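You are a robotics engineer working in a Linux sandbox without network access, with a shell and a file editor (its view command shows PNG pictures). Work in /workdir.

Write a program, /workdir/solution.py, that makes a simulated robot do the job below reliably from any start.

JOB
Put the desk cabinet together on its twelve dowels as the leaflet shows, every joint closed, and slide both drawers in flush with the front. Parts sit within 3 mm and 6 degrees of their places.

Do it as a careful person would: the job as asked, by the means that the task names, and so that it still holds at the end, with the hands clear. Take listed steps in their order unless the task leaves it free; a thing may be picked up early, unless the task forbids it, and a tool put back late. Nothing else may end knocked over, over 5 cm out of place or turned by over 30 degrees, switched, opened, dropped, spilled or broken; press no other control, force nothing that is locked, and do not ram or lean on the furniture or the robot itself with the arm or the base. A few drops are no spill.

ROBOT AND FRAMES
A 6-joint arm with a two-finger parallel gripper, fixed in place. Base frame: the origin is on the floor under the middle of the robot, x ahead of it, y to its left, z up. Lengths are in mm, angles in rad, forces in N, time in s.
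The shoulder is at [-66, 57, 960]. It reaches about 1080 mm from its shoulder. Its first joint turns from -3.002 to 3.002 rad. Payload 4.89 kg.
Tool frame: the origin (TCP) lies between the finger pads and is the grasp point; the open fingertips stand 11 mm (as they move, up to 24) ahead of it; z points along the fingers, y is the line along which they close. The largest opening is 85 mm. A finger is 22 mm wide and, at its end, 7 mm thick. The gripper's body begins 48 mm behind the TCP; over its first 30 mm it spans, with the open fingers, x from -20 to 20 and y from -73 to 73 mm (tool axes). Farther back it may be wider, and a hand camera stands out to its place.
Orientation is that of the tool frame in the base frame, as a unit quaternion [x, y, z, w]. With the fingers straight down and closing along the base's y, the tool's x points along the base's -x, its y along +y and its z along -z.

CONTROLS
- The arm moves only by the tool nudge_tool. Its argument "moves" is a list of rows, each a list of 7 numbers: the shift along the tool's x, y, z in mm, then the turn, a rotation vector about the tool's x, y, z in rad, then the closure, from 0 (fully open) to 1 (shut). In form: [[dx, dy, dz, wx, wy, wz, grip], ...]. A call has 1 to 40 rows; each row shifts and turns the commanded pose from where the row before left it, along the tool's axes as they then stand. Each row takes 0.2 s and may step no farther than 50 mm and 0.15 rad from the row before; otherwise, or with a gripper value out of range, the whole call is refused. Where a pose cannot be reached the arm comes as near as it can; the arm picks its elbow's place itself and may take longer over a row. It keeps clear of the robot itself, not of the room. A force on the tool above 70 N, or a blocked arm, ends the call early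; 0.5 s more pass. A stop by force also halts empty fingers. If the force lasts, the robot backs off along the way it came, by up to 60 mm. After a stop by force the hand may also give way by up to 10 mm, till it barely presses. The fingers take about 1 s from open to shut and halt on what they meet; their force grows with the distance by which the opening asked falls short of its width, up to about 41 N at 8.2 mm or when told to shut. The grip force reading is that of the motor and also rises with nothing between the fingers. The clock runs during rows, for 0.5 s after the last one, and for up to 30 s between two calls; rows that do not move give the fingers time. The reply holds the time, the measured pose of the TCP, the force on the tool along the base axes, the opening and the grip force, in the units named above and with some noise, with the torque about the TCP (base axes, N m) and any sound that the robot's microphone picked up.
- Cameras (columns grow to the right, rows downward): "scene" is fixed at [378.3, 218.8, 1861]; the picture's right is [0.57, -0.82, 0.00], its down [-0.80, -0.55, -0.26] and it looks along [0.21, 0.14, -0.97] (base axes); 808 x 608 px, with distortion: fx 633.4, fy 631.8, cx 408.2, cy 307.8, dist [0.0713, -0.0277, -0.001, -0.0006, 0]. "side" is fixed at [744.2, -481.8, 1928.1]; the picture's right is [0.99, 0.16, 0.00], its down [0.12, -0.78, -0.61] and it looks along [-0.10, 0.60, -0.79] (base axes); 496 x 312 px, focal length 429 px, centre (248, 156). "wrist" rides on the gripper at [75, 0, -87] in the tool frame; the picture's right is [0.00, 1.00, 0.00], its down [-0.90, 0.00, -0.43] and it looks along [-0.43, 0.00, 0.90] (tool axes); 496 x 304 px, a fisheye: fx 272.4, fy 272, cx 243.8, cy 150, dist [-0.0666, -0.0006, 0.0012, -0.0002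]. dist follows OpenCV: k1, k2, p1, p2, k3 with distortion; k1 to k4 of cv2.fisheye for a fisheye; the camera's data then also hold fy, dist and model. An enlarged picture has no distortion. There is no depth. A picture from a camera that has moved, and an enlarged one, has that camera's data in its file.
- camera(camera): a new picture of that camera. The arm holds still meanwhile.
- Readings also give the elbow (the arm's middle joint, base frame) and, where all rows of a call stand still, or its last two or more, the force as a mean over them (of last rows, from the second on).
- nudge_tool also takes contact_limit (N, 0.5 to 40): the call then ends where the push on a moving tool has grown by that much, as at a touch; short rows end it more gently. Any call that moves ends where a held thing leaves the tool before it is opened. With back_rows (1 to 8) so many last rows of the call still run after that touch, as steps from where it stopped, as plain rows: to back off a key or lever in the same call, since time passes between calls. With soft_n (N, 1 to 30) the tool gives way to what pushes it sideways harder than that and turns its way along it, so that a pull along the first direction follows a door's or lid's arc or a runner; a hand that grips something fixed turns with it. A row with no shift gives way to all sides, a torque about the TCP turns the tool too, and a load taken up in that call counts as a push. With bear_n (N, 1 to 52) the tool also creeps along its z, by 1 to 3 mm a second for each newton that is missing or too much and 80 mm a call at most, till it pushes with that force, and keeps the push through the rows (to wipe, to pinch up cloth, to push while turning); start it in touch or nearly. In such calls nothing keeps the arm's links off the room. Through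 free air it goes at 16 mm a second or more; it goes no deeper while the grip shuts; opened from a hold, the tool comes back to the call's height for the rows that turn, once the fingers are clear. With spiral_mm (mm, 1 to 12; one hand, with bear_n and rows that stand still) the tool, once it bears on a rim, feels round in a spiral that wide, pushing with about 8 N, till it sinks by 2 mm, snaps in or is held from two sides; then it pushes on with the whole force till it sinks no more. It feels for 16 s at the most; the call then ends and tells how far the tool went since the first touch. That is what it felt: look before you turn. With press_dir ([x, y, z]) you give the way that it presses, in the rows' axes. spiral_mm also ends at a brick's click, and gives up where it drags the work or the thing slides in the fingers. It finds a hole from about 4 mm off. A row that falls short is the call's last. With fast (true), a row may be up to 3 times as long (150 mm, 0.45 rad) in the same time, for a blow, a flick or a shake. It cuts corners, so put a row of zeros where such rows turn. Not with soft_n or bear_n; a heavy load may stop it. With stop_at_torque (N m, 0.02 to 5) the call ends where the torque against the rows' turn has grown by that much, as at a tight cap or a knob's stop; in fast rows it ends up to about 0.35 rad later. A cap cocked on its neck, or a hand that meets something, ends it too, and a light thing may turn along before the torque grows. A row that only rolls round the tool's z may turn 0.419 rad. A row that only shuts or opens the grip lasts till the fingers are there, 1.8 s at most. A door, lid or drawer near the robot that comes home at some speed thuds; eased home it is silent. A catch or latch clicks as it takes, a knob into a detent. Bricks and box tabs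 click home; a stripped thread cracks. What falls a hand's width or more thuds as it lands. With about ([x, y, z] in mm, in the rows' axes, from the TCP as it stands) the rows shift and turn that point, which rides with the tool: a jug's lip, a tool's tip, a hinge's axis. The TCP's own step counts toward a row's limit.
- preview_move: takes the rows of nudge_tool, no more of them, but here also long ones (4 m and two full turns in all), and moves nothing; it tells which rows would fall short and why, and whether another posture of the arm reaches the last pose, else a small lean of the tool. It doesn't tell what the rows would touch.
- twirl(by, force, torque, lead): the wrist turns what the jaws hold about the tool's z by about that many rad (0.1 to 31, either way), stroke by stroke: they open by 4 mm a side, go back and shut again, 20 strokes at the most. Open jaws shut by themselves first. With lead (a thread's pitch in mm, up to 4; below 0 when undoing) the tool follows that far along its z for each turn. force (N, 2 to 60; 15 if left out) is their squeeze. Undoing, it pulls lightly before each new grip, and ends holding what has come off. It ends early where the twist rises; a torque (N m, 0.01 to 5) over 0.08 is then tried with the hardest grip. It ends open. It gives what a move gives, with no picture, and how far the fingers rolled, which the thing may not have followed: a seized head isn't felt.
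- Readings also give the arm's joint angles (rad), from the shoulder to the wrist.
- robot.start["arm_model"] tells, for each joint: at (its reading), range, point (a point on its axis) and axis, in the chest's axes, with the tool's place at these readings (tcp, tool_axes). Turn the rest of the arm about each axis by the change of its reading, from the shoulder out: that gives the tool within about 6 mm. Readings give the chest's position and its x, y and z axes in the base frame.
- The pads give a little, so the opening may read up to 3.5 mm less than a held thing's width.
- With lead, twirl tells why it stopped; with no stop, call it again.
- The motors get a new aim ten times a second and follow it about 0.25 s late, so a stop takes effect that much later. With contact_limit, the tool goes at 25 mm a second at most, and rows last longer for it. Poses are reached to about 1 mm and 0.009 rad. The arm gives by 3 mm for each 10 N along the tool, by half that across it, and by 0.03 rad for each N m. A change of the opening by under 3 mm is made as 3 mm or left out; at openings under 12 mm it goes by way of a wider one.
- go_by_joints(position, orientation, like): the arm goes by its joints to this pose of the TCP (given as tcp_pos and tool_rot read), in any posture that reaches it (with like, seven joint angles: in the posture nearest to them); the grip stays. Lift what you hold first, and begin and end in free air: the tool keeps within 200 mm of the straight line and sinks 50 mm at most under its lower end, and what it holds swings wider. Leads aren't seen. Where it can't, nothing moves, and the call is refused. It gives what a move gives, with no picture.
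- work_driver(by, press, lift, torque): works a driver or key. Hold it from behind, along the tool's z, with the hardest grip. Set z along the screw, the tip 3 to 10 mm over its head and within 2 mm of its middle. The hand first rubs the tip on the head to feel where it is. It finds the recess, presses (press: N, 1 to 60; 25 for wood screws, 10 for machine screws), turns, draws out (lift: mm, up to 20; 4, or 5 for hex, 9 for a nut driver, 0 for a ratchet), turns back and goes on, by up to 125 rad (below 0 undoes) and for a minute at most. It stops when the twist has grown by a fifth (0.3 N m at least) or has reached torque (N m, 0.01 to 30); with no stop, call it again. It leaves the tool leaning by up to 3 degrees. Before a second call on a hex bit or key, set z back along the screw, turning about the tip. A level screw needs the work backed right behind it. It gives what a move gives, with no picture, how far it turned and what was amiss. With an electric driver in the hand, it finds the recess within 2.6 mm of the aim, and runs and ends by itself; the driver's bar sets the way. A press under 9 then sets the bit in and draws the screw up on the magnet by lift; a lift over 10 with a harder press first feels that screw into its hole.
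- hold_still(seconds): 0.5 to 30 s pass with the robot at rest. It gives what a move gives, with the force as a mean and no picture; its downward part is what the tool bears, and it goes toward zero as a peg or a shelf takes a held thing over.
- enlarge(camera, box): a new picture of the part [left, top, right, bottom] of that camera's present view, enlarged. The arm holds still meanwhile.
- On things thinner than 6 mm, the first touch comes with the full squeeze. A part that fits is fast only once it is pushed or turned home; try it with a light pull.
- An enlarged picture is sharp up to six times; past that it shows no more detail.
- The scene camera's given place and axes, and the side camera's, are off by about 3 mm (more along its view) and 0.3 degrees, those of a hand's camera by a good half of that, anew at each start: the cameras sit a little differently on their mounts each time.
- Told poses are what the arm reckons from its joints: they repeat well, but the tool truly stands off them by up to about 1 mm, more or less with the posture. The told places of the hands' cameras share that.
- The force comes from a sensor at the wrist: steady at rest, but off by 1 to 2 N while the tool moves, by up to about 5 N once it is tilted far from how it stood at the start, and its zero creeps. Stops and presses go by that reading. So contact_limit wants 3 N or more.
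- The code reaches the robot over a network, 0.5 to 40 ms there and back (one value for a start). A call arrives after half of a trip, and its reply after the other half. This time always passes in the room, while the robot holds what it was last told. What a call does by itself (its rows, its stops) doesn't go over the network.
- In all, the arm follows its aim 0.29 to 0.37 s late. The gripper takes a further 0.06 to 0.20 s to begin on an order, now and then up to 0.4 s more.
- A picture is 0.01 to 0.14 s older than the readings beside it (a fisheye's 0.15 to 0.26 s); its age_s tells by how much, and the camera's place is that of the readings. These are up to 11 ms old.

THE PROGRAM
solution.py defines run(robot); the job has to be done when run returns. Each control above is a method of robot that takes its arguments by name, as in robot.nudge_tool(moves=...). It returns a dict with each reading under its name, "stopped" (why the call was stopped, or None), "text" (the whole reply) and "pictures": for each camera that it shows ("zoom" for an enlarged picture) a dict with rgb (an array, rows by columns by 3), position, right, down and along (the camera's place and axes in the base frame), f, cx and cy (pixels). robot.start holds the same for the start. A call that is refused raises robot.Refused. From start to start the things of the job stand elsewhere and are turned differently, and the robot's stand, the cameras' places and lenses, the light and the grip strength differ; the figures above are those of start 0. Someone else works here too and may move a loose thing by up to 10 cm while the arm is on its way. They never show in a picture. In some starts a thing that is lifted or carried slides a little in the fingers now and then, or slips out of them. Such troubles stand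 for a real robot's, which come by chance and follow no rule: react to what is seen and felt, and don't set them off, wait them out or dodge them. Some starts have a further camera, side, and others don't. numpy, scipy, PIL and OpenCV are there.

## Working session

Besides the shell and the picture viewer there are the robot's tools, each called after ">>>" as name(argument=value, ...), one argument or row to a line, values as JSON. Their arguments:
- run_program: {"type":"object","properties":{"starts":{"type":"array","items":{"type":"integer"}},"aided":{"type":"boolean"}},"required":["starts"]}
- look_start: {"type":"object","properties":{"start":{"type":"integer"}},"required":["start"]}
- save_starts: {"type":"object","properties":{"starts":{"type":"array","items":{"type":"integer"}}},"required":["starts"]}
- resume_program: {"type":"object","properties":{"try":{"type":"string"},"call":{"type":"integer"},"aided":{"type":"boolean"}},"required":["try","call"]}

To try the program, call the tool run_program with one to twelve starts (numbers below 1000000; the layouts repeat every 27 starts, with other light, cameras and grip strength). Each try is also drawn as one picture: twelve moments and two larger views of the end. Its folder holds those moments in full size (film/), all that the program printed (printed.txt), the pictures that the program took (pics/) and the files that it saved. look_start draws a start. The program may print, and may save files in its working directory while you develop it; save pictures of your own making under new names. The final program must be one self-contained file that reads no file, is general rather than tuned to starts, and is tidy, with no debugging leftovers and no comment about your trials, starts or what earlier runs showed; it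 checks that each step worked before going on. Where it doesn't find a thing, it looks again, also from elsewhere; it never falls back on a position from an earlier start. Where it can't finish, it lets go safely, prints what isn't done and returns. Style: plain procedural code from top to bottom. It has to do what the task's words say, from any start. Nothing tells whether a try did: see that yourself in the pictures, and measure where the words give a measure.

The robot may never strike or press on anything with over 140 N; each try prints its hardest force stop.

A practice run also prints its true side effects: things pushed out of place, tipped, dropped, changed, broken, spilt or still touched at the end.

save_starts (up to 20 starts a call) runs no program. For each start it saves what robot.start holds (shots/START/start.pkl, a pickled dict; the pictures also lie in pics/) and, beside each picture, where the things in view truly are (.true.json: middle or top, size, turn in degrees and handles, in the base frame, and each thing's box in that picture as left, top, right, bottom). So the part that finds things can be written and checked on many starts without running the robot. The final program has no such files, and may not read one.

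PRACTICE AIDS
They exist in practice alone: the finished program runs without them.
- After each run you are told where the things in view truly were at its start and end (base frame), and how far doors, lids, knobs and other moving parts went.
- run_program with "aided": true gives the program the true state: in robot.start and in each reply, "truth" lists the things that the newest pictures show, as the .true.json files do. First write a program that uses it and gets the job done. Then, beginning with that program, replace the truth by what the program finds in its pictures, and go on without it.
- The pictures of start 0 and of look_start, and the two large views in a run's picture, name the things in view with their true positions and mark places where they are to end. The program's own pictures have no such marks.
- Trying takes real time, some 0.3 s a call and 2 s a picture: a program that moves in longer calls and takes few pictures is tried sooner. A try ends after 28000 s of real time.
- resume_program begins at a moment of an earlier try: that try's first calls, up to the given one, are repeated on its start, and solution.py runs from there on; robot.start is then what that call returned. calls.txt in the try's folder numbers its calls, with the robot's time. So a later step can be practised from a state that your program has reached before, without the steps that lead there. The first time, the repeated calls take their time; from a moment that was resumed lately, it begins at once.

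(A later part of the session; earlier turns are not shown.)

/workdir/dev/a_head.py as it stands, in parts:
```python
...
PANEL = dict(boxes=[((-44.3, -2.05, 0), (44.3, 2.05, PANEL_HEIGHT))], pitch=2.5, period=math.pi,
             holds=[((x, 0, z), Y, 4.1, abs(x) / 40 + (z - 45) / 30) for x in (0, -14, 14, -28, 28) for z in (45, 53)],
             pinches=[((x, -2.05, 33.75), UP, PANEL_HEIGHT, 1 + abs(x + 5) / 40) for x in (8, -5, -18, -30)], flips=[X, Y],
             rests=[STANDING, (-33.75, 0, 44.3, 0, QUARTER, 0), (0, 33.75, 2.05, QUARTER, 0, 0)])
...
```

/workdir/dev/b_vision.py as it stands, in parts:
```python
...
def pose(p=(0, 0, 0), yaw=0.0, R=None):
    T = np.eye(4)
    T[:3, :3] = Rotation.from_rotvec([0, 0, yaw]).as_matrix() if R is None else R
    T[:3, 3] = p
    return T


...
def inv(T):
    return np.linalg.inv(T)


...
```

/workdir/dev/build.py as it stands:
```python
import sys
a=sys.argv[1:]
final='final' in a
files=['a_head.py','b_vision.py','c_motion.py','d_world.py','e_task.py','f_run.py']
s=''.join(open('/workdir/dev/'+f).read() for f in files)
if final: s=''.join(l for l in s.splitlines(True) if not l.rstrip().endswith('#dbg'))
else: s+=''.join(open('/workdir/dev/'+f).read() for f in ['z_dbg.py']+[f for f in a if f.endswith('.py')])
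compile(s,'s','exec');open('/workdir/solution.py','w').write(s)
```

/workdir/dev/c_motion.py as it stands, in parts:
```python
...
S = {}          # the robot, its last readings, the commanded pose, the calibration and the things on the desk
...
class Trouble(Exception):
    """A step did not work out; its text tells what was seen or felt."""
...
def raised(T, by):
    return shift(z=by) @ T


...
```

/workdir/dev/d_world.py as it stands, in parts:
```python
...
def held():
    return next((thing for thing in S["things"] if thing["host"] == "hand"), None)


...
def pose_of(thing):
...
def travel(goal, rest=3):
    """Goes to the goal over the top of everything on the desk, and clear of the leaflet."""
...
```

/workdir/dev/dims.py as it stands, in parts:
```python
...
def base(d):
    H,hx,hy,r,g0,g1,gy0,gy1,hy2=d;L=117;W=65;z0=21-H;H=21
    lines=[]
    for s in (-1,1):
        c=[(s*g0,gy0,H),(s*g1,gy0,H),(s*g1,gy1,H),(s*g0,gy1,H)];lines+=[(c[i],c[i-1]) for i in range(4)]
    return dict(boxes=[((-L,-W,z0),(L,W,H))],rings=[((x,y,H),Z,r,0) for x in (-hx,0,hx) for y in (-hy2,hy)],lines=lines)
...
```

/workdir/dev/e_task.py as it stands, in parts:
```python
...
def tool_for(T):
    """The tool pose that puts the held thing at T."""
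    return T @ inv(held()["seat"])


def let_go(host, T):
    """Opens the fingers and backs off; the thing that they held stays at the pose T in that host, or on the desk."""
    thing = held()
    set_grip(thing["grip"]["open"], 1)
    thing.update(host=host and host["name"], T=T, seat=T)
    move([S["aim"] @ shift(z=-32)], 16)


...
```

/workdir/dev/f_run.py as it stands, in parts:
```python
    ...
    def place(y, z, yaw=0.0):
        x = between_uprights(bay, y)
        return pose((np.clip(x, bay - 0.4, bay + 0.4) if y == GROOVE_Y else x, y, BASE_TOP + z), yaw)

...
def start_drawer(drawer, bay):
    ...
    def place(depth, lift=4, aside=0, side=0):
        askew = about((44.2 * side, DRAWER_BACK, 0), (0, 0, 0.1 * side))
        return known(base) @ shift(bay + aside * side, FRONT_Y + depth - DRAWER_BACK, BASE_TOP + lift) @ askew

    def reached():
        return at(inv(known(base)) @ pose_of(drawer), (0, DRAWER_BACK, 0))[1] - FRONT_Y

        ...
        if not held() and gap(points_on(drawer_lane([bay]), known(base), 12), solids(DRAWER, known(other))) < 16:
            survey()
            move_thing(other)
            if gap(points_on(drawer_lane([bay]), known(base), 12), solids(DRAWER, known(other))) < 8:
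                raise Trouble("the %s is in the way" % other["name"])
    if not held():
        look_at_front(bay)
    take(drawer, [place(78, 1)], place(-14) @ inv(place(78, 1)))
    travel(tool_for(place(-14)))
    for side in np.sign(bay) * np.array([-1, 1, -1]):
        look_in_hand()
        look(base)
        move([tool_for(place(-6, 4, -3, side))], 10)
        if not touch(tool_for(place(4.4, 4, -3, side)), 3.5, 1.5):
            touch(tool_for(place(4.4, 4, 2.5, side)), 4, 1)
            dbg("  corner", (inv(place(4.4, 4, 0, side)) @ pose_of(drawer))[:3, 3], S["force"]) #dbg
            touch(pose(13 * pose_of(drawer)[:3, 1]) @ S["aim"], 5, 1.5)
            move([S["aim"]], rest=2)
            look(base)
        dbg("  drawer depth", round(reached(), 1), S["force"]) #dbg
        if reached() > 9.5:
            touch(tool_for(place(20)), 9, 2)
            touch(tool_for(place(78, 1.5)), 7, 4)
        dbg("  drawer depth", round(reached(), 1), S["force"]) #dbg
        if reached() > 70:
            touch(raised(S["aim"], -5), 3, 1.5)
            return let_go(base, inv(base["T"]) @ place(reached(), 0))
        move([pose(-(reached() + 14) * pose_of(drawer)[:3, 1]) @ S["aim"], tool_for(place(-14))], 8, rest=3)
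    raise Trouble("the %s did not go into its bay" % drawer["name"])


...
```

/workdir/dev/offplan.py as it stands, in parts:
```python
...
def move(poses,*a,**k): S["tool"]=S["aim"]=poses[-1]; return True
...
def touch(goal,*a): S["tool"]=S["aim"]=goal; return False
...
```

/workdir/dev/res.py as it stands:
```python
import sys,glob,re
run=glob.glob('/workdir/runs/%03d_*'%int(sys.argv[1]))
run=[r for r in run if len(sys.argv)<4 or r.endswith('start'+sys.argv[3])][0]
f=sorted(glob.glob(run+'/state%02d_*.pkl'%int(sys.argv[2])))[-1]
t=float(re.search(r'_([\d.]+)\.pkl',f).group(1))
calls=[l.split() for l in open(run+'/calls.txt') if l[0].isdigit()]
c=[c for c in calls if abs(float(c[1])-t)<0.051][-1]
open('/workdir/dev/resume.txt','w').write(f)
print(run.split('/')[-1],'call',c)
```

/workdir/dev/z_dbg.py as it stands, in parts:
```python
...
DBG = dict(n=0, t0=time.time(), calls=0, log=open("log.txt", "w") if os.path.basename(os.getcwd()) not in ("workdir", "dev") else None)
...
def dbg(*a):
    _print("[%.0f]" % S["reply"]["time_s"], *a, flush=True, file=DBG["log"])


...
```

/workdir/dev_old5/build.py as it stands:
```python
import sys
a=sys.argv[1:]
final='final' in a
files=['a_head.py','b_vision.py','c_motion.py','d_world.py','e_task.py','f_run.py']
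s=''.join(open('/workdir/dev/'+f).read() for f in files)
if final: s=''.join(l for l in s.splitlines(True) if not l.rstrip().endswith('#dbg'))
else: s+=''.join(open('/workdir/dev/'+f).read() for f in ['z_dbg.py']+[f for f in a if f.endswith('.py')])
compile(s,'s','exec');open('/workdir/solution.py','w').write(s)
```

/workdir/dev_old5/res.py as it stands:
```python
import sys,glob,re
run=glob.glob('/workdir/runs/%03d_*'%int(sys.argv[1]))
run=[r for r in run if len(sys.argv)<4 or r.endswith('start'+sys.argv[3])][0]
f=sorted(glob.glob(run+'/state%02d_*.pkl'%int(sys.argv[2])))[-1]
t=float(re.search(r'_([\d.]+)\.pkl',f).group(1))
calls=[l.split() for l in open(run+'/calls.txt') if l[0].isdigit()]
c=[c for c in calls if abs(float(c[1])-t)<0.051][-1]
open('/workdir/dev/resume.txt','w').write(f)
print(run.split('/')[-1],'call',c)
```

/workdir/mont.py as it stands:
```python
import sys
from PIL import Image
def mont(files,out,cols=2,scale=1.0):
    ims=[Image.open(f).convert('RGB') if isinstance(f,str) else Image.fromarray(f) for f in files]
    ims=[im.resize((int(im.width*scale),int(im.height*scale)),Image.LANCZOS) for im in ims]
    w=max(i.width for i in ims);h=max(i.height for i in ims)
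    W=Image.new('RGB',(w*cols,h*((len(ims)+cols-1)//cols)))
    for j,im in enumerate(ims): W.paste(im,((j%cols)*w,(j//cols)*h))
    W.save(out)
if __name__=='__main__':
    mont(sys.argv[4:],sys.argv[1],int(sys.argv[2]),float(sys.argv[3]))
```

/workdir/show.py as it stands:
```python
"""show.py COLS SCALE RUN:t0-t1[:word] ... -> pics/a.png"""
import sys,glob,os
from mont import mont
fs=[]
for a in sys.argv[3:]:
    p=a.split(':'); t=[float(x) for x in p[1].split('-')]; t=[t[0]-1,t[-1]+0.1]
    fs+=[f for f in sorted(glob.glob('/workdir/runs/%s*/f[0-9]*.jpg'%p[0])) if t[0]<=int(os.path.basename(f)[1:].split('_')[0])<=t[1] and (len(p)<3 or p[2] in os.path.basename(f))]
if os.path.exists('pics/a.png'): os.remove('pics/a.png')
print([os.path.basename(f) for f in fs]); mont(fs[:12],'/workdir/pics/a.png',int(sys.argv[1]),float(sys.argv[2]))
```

View /workdir/pics/a.png

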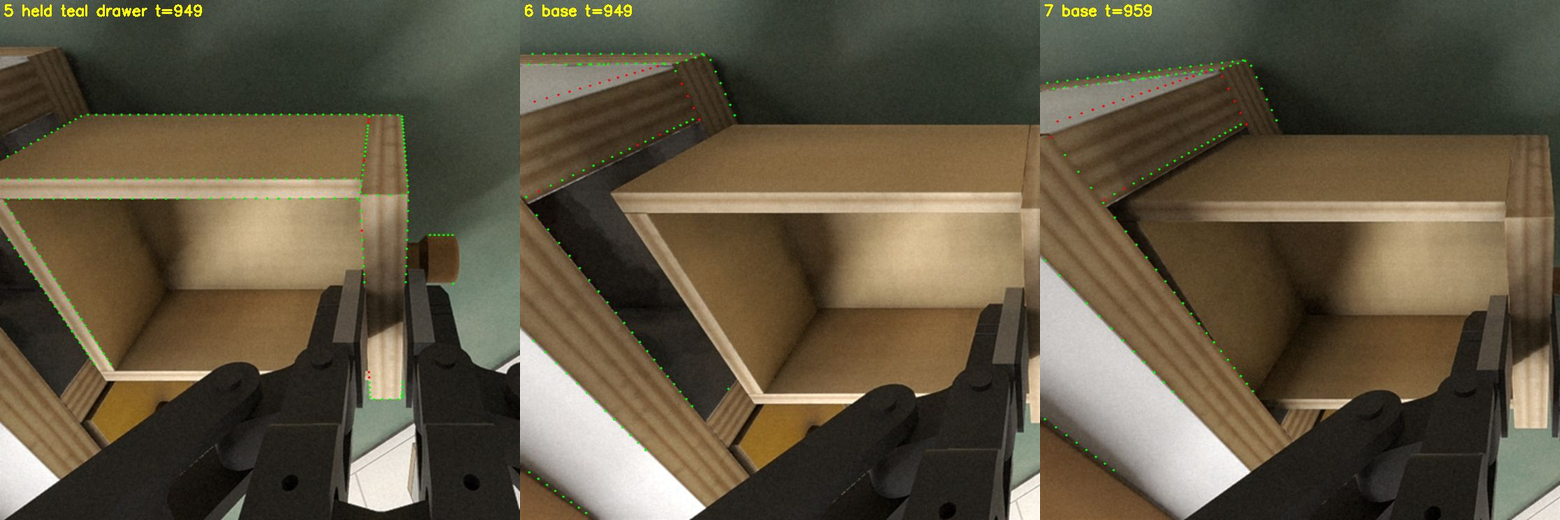

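```bash
cd /workdir && awk '/=== step 22/,/did not go/' runs/023_start9/log.txt | grep "look base\|depth" | cut -c1-100 | uniq | tail -24; echo; for r in runs/02[23]_*; do awk '/=== step 2[12]/{on=1} on&&/in hand/{h=1} h&&/look base/{l=$0; s=$NF>s?$NF:s} /drawer depth/{if(h) printf "%s ", s; h=0; s=0}' $r/log.txt; echo " $r"; done
```

```text
[1223]   look base [ 0.9 -2.7  0.1] 0 0.8
[1226]   drawer depth 1.4 [ 0.9 -1.5 -1.7]
[1228]   look base [ 0.2 -0.8  0.5] 8 0.74
[1228]   look base [ 0.3 -0.7  0.5] 5 0.76
[1228]   look base [ 1.5 -5.2  0.4] 7 0.77
[1231]   drawer depth 2.0 [ 1.  -0.1 -1.8]
[1232]   look base [0.1 0.  0.5] 0 0.72
[1232]   look base [-0.6  3.7  0.9] -4 0.74
[1232]   look base [-0.8  3.5  0.7] -1 0.73
[1236]   drawer depth 1.9 [ 1.1 -0.5 -1.7]
[1237]   look base [-0.3 -0.4  0.6] 1 0.71
[1237]   look base [-1.   3.4  0.9] -4 0.74
[1237]   look base [-1.1  3.3  0.7] -4 0.74
[1241]   drawer depth 2.3 [ 1.9  0.2 -1.7]
[1243]   look base [ 0.2 -0.1  1.2] 10 0.72
[1243]   look base [-0.1  0.3  1. ] 6 0.76
[1246]   drawer depth 1.7 [ 1.1 -0.5 -1.8]
[1248]   look base [-0.5 -0.7  1. ] 6 0.75
[1248]   look base [-0.8 -1.6  0.3] 15 0.76
[1251]   drawer depth 0.3 [-0.2 -0.9 -2.2]
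[1252]   look base [0.4 0.2 1. ] 4 0.72
[1252]   look base [0.3 0.6 0.9] -1 0.77
[1252]   look base [  3.8 -22.5  -0.4] -1 0.58
[1256]   drawer depth 2.2 [ 0.5 -0.9 -2.7]

0.85 0.88 0.85 0.83 0.83 0.82 0.82 0.81 0.82 0.84 0.84 0.82 0.83 0.9  runs/022_start2
0.8 0.88 0.84  runs/022_start3
0.76 0.89  runs/022_start5
0.84 0.87  runs/022_start6
0.81 0.84 0.85 0.84  runs/023_start0
0.86 0.72 0.72 0.69 0.71 0.66 0.67 0.67 0.69 0.68 0.71  runs/023_start10
0.82 0.9  runs/023_start11
0.72 0.85  runs/023_start12
 runs/023_start13
0.82 0.79  runs/023_start4
0.73 0.85  runs/023_start7
0.8 0.89  runs/023_start8
0.78 0.8 0.77 0.74 0.74 0.76 0.76 0.77 0.76 0.73 0.76  runs/023_start9
```

```bash
cd /workdir && python3 - <<'E'
a=open('dev/f_run.py').read()
i,j=a.index('''    travel(tool_for(place(-14)))
'''),a.index('''    raise Trouble("the %s did not go into its bay"''')
a=a[:i]+'''    travel(tool_for(place(-14)))
    for side in np.sign(bay) * np.array([-1, 1, -1]):
        look_in_hand()
        move([tool_for(place(-6, 4, -3, side))], 10)
        try:
            if not touch(tool_for(place(4.4, 4, -3, side)), 3.5, 1.5):
                touch(tool_for(place(4.4, 4, 3, side)), 3.5, 1)
                dbg("  corner", (inv(place(4.4, 4, 0, side)) @ pose_of(drawer))[:3, 3], S["force"]) #dbg
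                touch(pose(13 * pose_of(drawer)[:3, 1]) @ S["aim"], 4.5, 1.5)
            dbg("  drawer depth", round(reached(), 1), S["force"]) #dbg
            if reached() > 9.5:
                touch(tool_for(place(20)), 9, 2)
                touch(tool_for(place(78, 1.5)), 7, 4)
            dbg("  drawer depth", round(reached(), 1), S["force"]) #dbg
            if reached() > 70 and touch(raised(S["aim"], -9), 3, 1.5):
                dbg("  rests at", (inv(place(78, 0)) @ pose_of(drawer))[:3, 3]) #dbg
                return let_go(base, inv(base["T"]) @ place(reached(), 0))
        finally:
            if drawer is held():
                touch(pose(-(reached() + 14) * pose_of(drawer)[:3, 1]) @ S["aim"], 25, 5)
        move([tool_for(place(-14))], 8, rest=3)
'''+a[j:]
open('dev/f_run.py','w').write(a)
E
cat > dev/t_slid.py <<'E'


_look_in_hand = look_in_hand
def look_in_hand():
    said = _look_in_hand()
    if held()["shape"] is PANEL and held()["name"] not in DBG:
        DBG[held()["name"]] = 1
        dbg("TEST: pretend that the panel slid", said)
        return True
    return said
E
python3 dev/build.py t_slid.py && python3 dev/res.py 23 12 13
```

```text
023_start13 call ['289', '515.1', 's', 'nudge_tool']
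```

>>> resume_program(
  try="023_start13",
  call=289,
  aided=true,
)

```text
start 13: the program ran to its end; ended at 1615 s after 400 calls; force stops 0; side effects: none; picture: runs/025_start13/film.png
truly, at the start (base frame, mm): cabinet base middle [783.0, 275.0, 750.0], turned -49.0 degrees; beech dowel middle [437.0, 345.0, 762.0], turned -38.0 degrees; beech dowel middle [468.0, 321.0, 762.0], turned -38.0 degrees; beech dowel middle [499.0, 296.0, 762.0], turned -38.0 degrees; beech dowel middle [531.0, 271.0, 762.0], turned -38.0 degrees; beech dowel middle [461.0, 377.0, 762.0], turned -38.0 degrees; beech dowel middle [493.0, 352.0, 762.0], turned -38.0 degrees; beech dowel middle [524.0, 327.0, 762.0], turned -38.0 degrees; beech dowel middle [556.0, 302.0, 762.0], turned -38.0 degrees; beech dowel middle [486.0, 408.0, 762.0], turned -38.0 degrees; beech dowel middle [518.0, 383.0, 762.0], turned -38.0 degrees; beech dowel middle [549.0, 359.0, 762.0], turned -38.0 degrees; beech dowel middle [580.0, 334.0, 762.0], turned -38.0 degrees; cabinet upright middle [683.0, 137.0, 770.0], turned -112.0 degrees; cabinet upright middle [773.0, 60.0, 770.0], turned -46.0 degrees; cabinet upright middle [949.0, -23.0, 770.0], turned -60.0 degrees
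truly, at the end (base frame, mm): cabinet base middle [780.0, 279.0, 750.0], turned -49.0 degrees; beech dowel middle [524.0, 327.0, 762.0], turned -38.0 degrees; beech dowel middle [556.0, 302.0, 762.0], turned -38.0 degrees; beech dowel middle [486.0, 408.0, 762.0], turned -38.0 degrees; beech dowel middle [518.0, 383.0, 762.0], turned -38.0 degrees; beech dowel middle [549.0, 359.0, 762.0], turned -38.0 degrees; beech dowel middle [580.0, 334.0, 762.0], turned -38.0 degrees; cabinet upright middle [780.0, 279.0, 791.0], turned -49.0 degrees; cabinet upright middle [709.0, 360.0, 791.0], turned -48.0 degrees; cabinet upright middle [851.0, 197.0, 791.0], turned -50.0 degrees; thin back panel middle [786.0, 355.0, 786.0], turned -49.0 degrees; yellow drawer middle [932.0, -110.0, 769.0], turned 52.0 degrees; thin back panel middle [911.0, -89.0, 771.0], turned -38.0 degrees; teal drawer middle [1086.0, 126.0, 769.0], turned -48.0 degrees; cabinet top middle [610.0, 475.0, 762.0], turned -53.0 degrees
[614] back panel: the back panel 1 slid in the fingers and was put back, to be taken anew
[646] back panel: the back panel 1 is not where it was seen
[737] back panel: the back panel 1 slid in the fingers and was put back, to be taken anew
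[774] back panel: the back panel 1 slipped in the fingers
[906] back panel: the rack slipped in the fingers
[977] back panel: the back panel 1 is not where it was seen
[1320] back panel: the back panel 1 is not where it was seen
[1615] Not done: back panel, upper dowel, upper dowel, upper dowel, upper dowel, upper dowel, upper dowel, top, drawer, drawer, put the rack back, check the drawers, clear the hand
[1615] TRUE beech dowel 12 ['22', '24', '25']
[1615] TRUE cabinet base (0 0 10 y-0 t0)
[1615] TRUE cabinet upright (-108 -0 51 y1 t0) (0 0 51 y-0 t0) (108 -1 51 y-1 t0)
```

```bash
cd /workdir && cut -c1-200 runs/025_start13/log.txt | grep -v "check \|seat upright\|seat top\|guess" | uniq | head -150
```

```text
[515] === step 12 back panel (-54.0,) real 498 cpu 1
[515] pick back panel 2 lean 20 room 7.4 [22.2  0.  67.4]  
[524]   look rack [ 1.1  0.6 -0.2] 4 0.84
[524]   seat back panel 2 [0.2 0.1 0.1] [ 0.6 -0.7 -1. ] 0.94
[529]   gripped 3.9 [-0.3  0.3  0.7]
[536]   in hand back panel 2 [-0.1 -0.1 -1. ] [-1.1  9.  -0.1] 0.42
[536]   in hand back panel 2 [-0.1 -0.1  7.2] [ -1.2 -10.8  -0.3] 0.71
[536]   in hand back panel 2 [-0.  -0.  -2.3] [  0.1 147.8  -0.2] 0.7
[536] TEST: pretend that the panel slid True
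[536]   look base [-0.9  0.2 -0.8] -1 0.78
[552]   lowered 2.0 [ 0.8 -0.2]
[554]        press 1.62 [ 1.7 -0.8  8.5]
[556]        press 1.42 [ 1.4 -1.3 11.9]
[557]        press 1.42 [ 1.4 -1.3 11.6]
[568]   touch 5.52
[570]        press 5.22 [ 0.5 -0.7 14.9]
[571]        press 5.12 [ 0.2 -0.5 20. ]
[572]   pressed 5.52
[576]   touch 5.82
[578]        press -0.38 [-0.5  0.6  8.4]
[579]   pressed -0.38
[580] === step 13 back panel (54.0,) real 609 cpu 2
[580] pick back panel 1 lean 40 room 2.9 [29.3  0.  71.3]  
[591]   look rack [-0.   1.  -0.4] 0 0.93
[591]   seat back panel 1 [ 0.2  0.2 -0. ] [ 1.2  0.4 -1.1] 0.97
[596]   gripped 3.9 [-0.6  1.   0.1]
[602]   in hand back panel 1 [-0.2  0.1 -0.1] [ 0.  -2.6  0.4] 0.93
[602] TEST: pretend that the panel slid False
[602] move back panel 1 from [841.7 260.4 836.8] to [1078.7  -47.2  746.3] [0. 0. 1.] rack
[606]   in hand back panel 1 [-0.   0.1 -0. ] [ 0.1 -0.1  0.2] 0.97
[606]   look rack [-0.3 -0.2 -0.2] 0 0.96
[611]   lowered -0.1 [ 0.3 -0.3]
[614] !!!! back panel: the back panel 1 slid in the fingers and was put back, to be taken anew
[644]     inspected back panel 1 [1075.9  -50.8  784.7] [  0.6 -11.8  99.3] 0.63 0.63 [44, 72, 44, 44, 67]
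[644] pick back panel 1 lean 30 room 7.9 [11.9  0.  73.7]  
[646]   look back panel 1 [ 0.5  0.7 -0.2] 3 0.41
[646]   look back panel 1 [-0.5  2.8  0.1] 15 0.55
[646]   look back panel 1 [-8.  12.3  0.1] -10 0.45
[646] !!!! back panel: the back panel 1 is not where it was seen
[676]     inspected back panel 1 [1093.1  -65.8  782.8] [  7.1 -16.9  98.3] 0.39 0.39 [-19, -3, -21, -18, -20, 11, -30, -10]
[688]     inspected back panel 1 [1089.9  -64.2  780.6] [ 0.4 -8.5 99.6] 0.38 0.38 [8]
[707]     inspected back panel 1 [1077.3  -49.7  780.8] [-0.1 -8.1 99.7] 0.78 0.78 [-13, -13, -5, -5, 0, 109, -19, 16]
[707] pick back panel 1 lean 30 room 7.9 [25.9  0.  73.7]  
[710]   look back panel 1 [-0.4  0.2 -0. ] 3 0.91
[710]   look back panel 1 [-2.3  2.2  0. ] 3 0.9
[715]   gripped 3.9 [-0.8  0.4  0.1]
[721]   in hand back panel 1 [-0.1 -0.1 -0.4] [-0.8  3.  -0.1] 0.64
[721]   in hand back panel 1 [-0.  -0.  -4.2] [-1.3 24.8 -0.1] 0.67
[721]   in hand back panel 1 [-0.1 -0.  -3.5] [-0.7 51.9 -0.1] 0.88
[721] move back panel 1 from [839.  261.9 839.5] to [1040.6  -80.1  746.3] [0. 0. 1.] rack
[725]   in hand back panel 1 [-0.1 -0.   0.5] [ 0.3 -5.3 -0.1] 0.9
[725]   look rack [ 0.1 -1.2 -0.2] 8 0.9
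[730]   lowered 4.1 [ 0.2 -0.1]
[732]        press 4.02 [ 0.5 -1.   5.9]
[733]        press 4.02 [-0.4 -0.4  7.3]
[734]   in hand back panel 1 [-0.1  0.   0.2] [ 0.3 -3.   0. ] 0.82
[734]   in hand back panel 1 [-0.1  0.   0.2] [ 0.3 -3.2  0. ] 0.83
[734]   in hand back panel 1 [ 0.   0.  -1.7] [ 0.2 28.4  0.1] 0.84
[737] !!!! back panel: the back panel 1 slid in the fingers and was put back, to be taken anew
[761]     inspected back panel 1 [1042.   -83.5  781. ] [  0.   -0.3 100. ] 0.82 0.82 [125, 125, 125, 116, 114]
[761] pick back panel 1 lean 30 room 7.9 [11.9  0.  65.7]  
[764]   look back panel 1 [-0.1 -0.1 -0.1] 1 0.92
[764]   look back panel 1 [-1.6  1.6  0.1] 1 0.9
[769]   gripped 3.9 [-0.2  1.   0.4]
[774]      mv {} p [830.8 264.6 902.9] F [-0.9 -0.2  0.7] M [0.04, -0.11, 0.06] w 0.0 stopped in row 17: the held thing left the tool; the commanded pose is now the measured one
[774] !!!! back panel: the back panel 1 slipped in the fingers
[813]     inspected back panel 1 [953.5 166.4 761.3] [-59.   80.   11.1] 0.5 0.5 [34, 34, 32, 32, 31, 31, -15, -15]
[825]     inspected back panel 1 [1189.5 -225.8  784.6] [-100.    -0.2    1.6] 0.33 0.33 [-49, -49, -24, -24, -6, -6, -59, -59]
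[836]     inspected back panel 1 [921.4 122.  766.7] [-75.9  65.    2.4] 0.27 0.27 [-19, -19]
[847]     inspected back panel 1 [968.5 185.3 757.8] [-14.5  98.9   3.2] 0.47 0.47 [32, 14, 14]
[881]     inspected back panel 1 [950.9 164.3 772.4] [-57.2  82.    0. ] 0.71 0.71 [11, 11, 93, 93, 93, 93, -2, -2]
[889] move rack from [1059.6  -65.   740.1] to [840.    0.  740.1] [0. 0. 1.] None
[889] pick rack lean 20 room 8.0 [ 0.  45.4 28.6]  
[895]   look rack [-0.3  0.7  0.1] -2 0.89
[900]   gripped 60.0 [0.1 0.1 1. ]
[906]      mv {} p [809.5  34.2 794.2] F [-0.1  0.   0.7] M [0.03, -0.01, 0.07] w 40.8 stopped in row 26: the held thing left the tool; the commanded pose is now the measured one
[906] !!!! back panel: the rack slipped in the fingers
[934]     inspected rack [839.2   1.4 751.6] [  0.8   0.6 100. ] 0.87 0.87 [-7, -7, 146, 146, 16, 16, 146, 146]
[941] move drawer 1 from [937.5 146.9 740.1] to [920.   60.  740.1] [0. 0. 1.] None
[941] pick drawer 1 lean 0 room 8.0 [  0.  -51.5  68. ]  
[950]   look drawer 1 [ 0.7  0.1 -0.2] 3 0.92
[954]   gripped 12.0 [-0.4  0.   2.5]
[961]   in hand drawer 1 [0.6 0.  0.9] [ 9.5 -1.6  2.8] 0.75
[961]   in hand drawer 1 [0.  0.1 3.1] [-8.   1.4 -1.8] 0.77
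[961]   in hand drawer 1 [0.  0.1 3. ] [-7.5  1.3 -1.7] 0.76
[966] move back panel 1 from [977.6 143.7 772.4] to [831.3 -39.8 790.6] [-1.  0.  0.] rack
[966] pick back panel 1 lean 5 room 8.5 [-28.9  18.   33.8]  pinch
[977]   look back panel 1 [ 0.  -0.4 -0.2] -6 0.14
[977]   look back panel 1 [-0.8 -3.3 -0.1] -11 0.15
[977]   look back panel 1 [  7.7 -25.    0.1] 1 0.3
[977] !!!! back panel: the back panel 1 is not where it was seen
[1006]     inspected back panel 1 [933.3  50.9 771.6] [-50.7  86.2  -0.2] 0.52 0.52 [9, 9, 46, 46, 41, 41, -16, -16]
[1023]     inspected back panel 1 [934.   50.6 772.7] [-54.3  83.9   1.5] 0.59 0.59 [71, 61, 61, 37, 37, 41, 41, -2]
[1090]     inspected back panel 1 [932.7  51.6 776.2] [-14.   98.4  11.2] 0.46 0.46 [7, 7, -17, -17, -42, -42, 27, 27]
[1102]     inspected back panel 1 [1179.9 -353.5  771.1] [-80.   13.7  58.4] 0.31 0.31 [-10, -10, -57, -57, -57, -57, -52, -52]
[1115]     inspected back panel 1 [1192.2 -299.6  753.2] [-11.7   2.7  99.3] 0.19 0.19 [-43, -43]
[1127]     inspected back panel 1 [1152.3 -304.5  785.7] [-66.9  10.  -73.7] 0.42 0.42 [14, 14, -19, -19, -62, -62]
[1242]     inspected back panel 1 [934.   50.8 772.6] [-54.2  84.    1.6] 0.59 0.59 [73, 73, 41, 17, 17, 30, 30, 30]
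[1254]     inspected back panel 1 [1138.6 -296.1  781.9] [-95.   31.2   2.6] 0.45 0.45 [26, 26, -39, -39, -46, -46, -66, -66]
[1268]     inspected back panel 1 [420.8 835.4 771.1] [-0.1 28.2 96. ] 0.31 0.31 [-24, -24, -14, -14]
[1279]     inspected back panel 1 [660.2 492.9 746.6] [ 4.9 93.6 34.9] 0.61 0.49 [-18, -18, 47, -25, -25]
[1284] move drawer 1 from [920.   60.  740.1] to [ 920.  -100.   740.1] [0. 0. 1.] None
[1284] pick drawer 1 lean 0 room 8.0 [-41.2 -24.   52.9]  
[1295]   look drawer 1 [-0.2  0.7 -0.4] 6 0.81
[1295]   look drawer 1 [-4.5  4.1 -0.2] 5 0.79
[1299]   gripped 6.0 [-0.2  0.1  0.7]
[1308]   in hand drawer 1 [ 0.3 -0.   0.5] [-16.1  -7.2   4.1] 0.23
[1308]   in hand drawer 1 [ 5.2  0.  16.1] [-2.  -3.4 -0.1] 0.46
[1308]   in hand drawer 1 [ 4.8 -0.   5.7] [  -3.6 -174.3    0.3] 0.6
[1308]   in hand drawer 1 [-0.6  0.  13.4] [  -7.1 -171.7   -0.2] 0.7
[1313] move back panel 1 from [913.6  23.9 772.1] to [831.3 -39.8 790.6] [-1.  0.  0.] rack
[1313] pick back panel 1 lean 7 room 8.5 [-7.4 17.9 33.8]  pinch
[1320]   look back panel 1 [-0.1  0.2 -0.1] -3 0.09
[1320]   look back panel 1 [-3.8 -3.7  0.2] -39 0.18
[1320]   look back panel 1 [-7.5 -0.2  0.1] -55 0.2
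[1320] !!!! back panel: the back panel 1 is not where it was seen
[1347]     inspected back panel 1 [849.3  25.8 743.9] [20.6 97.9 -1.6] 0.33 0.33 [-4, -26, -47, -41, -33, -38, -13, -9]
[1363]     inspected back panel 1 [847.4  13.9 743.9] [-13.5  99.1  -0.3] 0.6 0.38 [-33, 1, 26, -35, 8]
[1422]     inspected back panel 1 [1178.4 -350.8  770. ] [-81.5  16.2  55.6] 0.33 0.33 [-58, -58, -58, -58, -60, -60, -4, -4]
[1435]     inspected back panel 1 [1192.1 -302.4  752.9] [-4.7 -0.3 99.9] 0.15 0.15 [-51, -51]
[1450]     inspected back panel 1 [1087.8  136.3  741.3] [-4.5 99.9  1.2] 0.37 0.32 [0, 0, -21, -21, 3, 3, -5, -5]
[1461]     inspected back panel 1 [709.6 344.5 848.4] [ 2.5 31.6 94.8] 0.32 0.32 [-35, -51, -45, -23, -21, -8, -70, -21]
[1574]     inspected back panel 1 [1101.3 -313.3  795.1] [-74.6  -9.2  66. ] 0.4 0.4 [-30, -30, 2, 2, -36, -36, 10, 10]
[1588]     inspected back panel 1 [417.8 832.7 770.7] [ 0.4 27.6 96.1] 0.31 0.31 [-24, -24, -13, -13]
[1598]     inspected back panel 1 [664.  491.5 739.6] [ 1.6 94.1 33.8] 0.59 0.48 [6, 6, 44, 6, -42, -42]
[1609]     inspected back panel 1 [490.1 249.8 750.3] [ 2.  95.3 30.3] 0.34 0.34 [-6, -2, -3, -11, -6, -10, -9, -6]
[1615] !!!! TRUE beech dowel 12 ['22', '24', '25']
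[1615] !!!! TRUE cabinet base (0 0 10 y-0 t0)
[1615] !!!! TRUE cabinet upright (-108 -0 51 y1 t0) (0 0 51 y-0 t0) (108 -1 51 y-1 t0)
```

```bash
cd /workdir
python3 show.py 4 0.62 025_start13:536-536:held 025_start13:644-646 025_start13:707-710 025_start13:721-721 025_start13:881-881:inspect 025_start13:977-977 025_start13:1023-1023
```

```text
['f0535_002_held_back_panel_2.jpg', 'f0643_008_inspect_back_panel_1.jpg', 'f0643_009_inspect_back_panel_1.jpg', 'f0646_010_back_panel_1.jpg', 'f0707_017_inspect_back_panel_1.jpg', 'f0707_018_inspect_back_panel_1.jpg', 'f0710_019_back_panel_1.jpg', 'f0720_020_held_back_panel_1.jpg', 'f0880_041_inspect_back_panel_1.jpg', 'f0880_042_inspect_back_panel_1.jpg', 'f0977_050_back_panel_1.jpg', 'f1023_055_inspect_back_panel_1.jpg', 'f1023_056_inspect_back_panel_1.jpg']
```

View /workdir/pics/a.png

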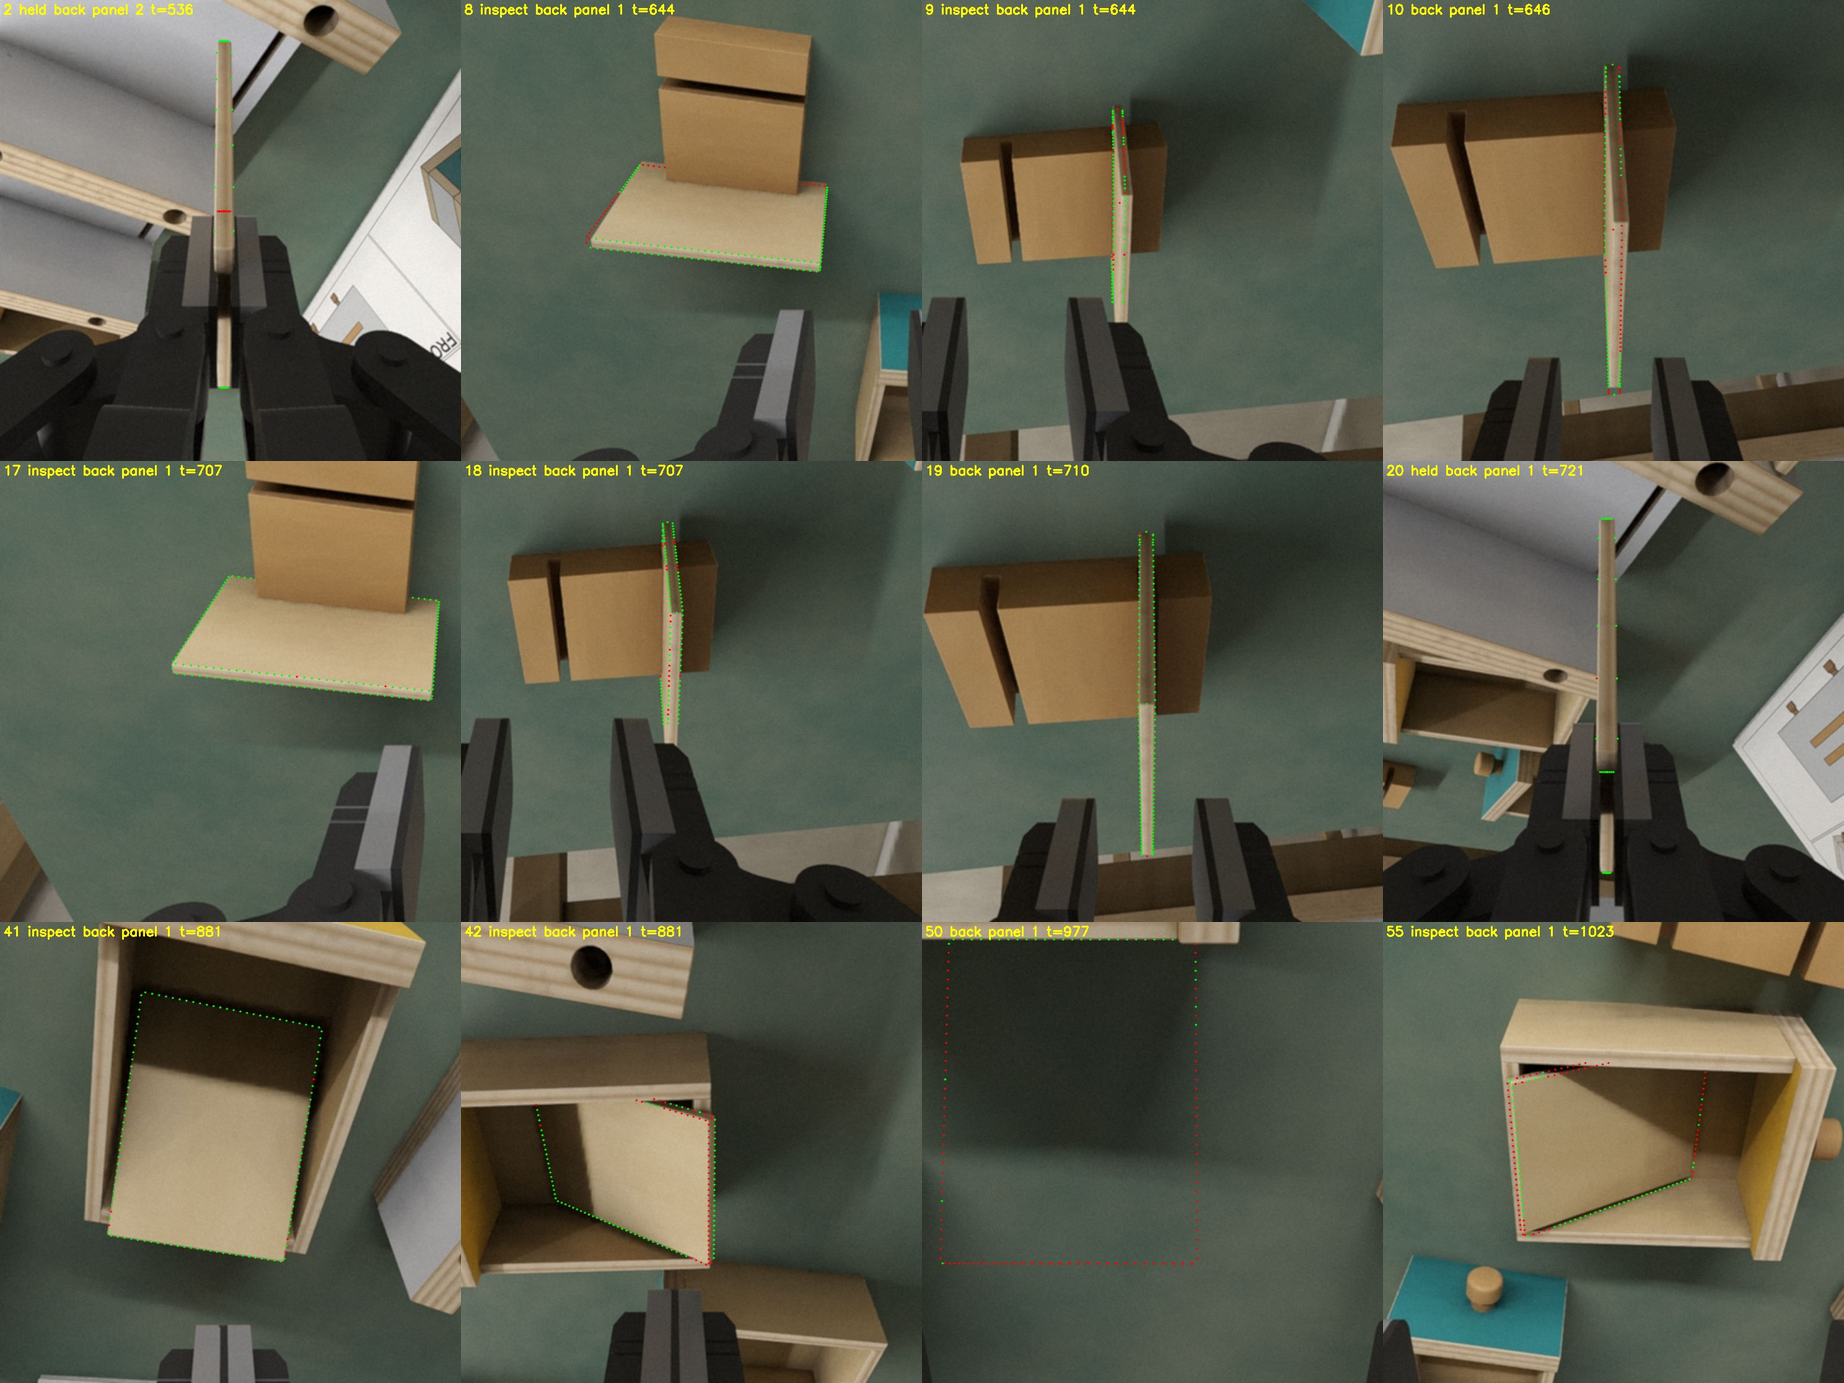

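```bash
cd /workdir && wc -l dev/*.py && ls
```

```text
    85 dev/a_head.py
   385 dev/b_vision.py
     8 dev/build.py
   303 dev/c_motion.py
    30 dev/cases.py
    24 dev/col.py
   413 dev/d_world.py
    18 dev/devlib.py
    64 dev/dims.py
    19 dev/dims2.py
   447 dev/e_task.py
    35 dev/evalfit.py
   441 dev/f_run.py
    19 dev/geo.py
    12 dev/hand.py
    18 dev/ins.py
    18 dev/leaf.py
    20 dev/offdrop.py
    61 dev/offplan.py
    27 dev/offshove.py
    24 dev/plan_draw.py
     9 dev/res.py
    19 dev/sv.py
    38 dev/t1.py
     1 dev/t2.py
    29 dev/t3.py
    13 dev/t4.py
    12 dev/t5.py
    12 dev/t6.py
    10 dev/t_slid.py
    49 dev/x1.py
    31 dev/x2.py
   105 dev/x3.py
    78 dev/x4.py
   130 dev/z_dbg.py
  3007 total
dev
dev_old1
dev_old2
dev_old3
dev_old4
dev_old5
mont.py
pics
runs
shots
show.py
solution.py
start0
```

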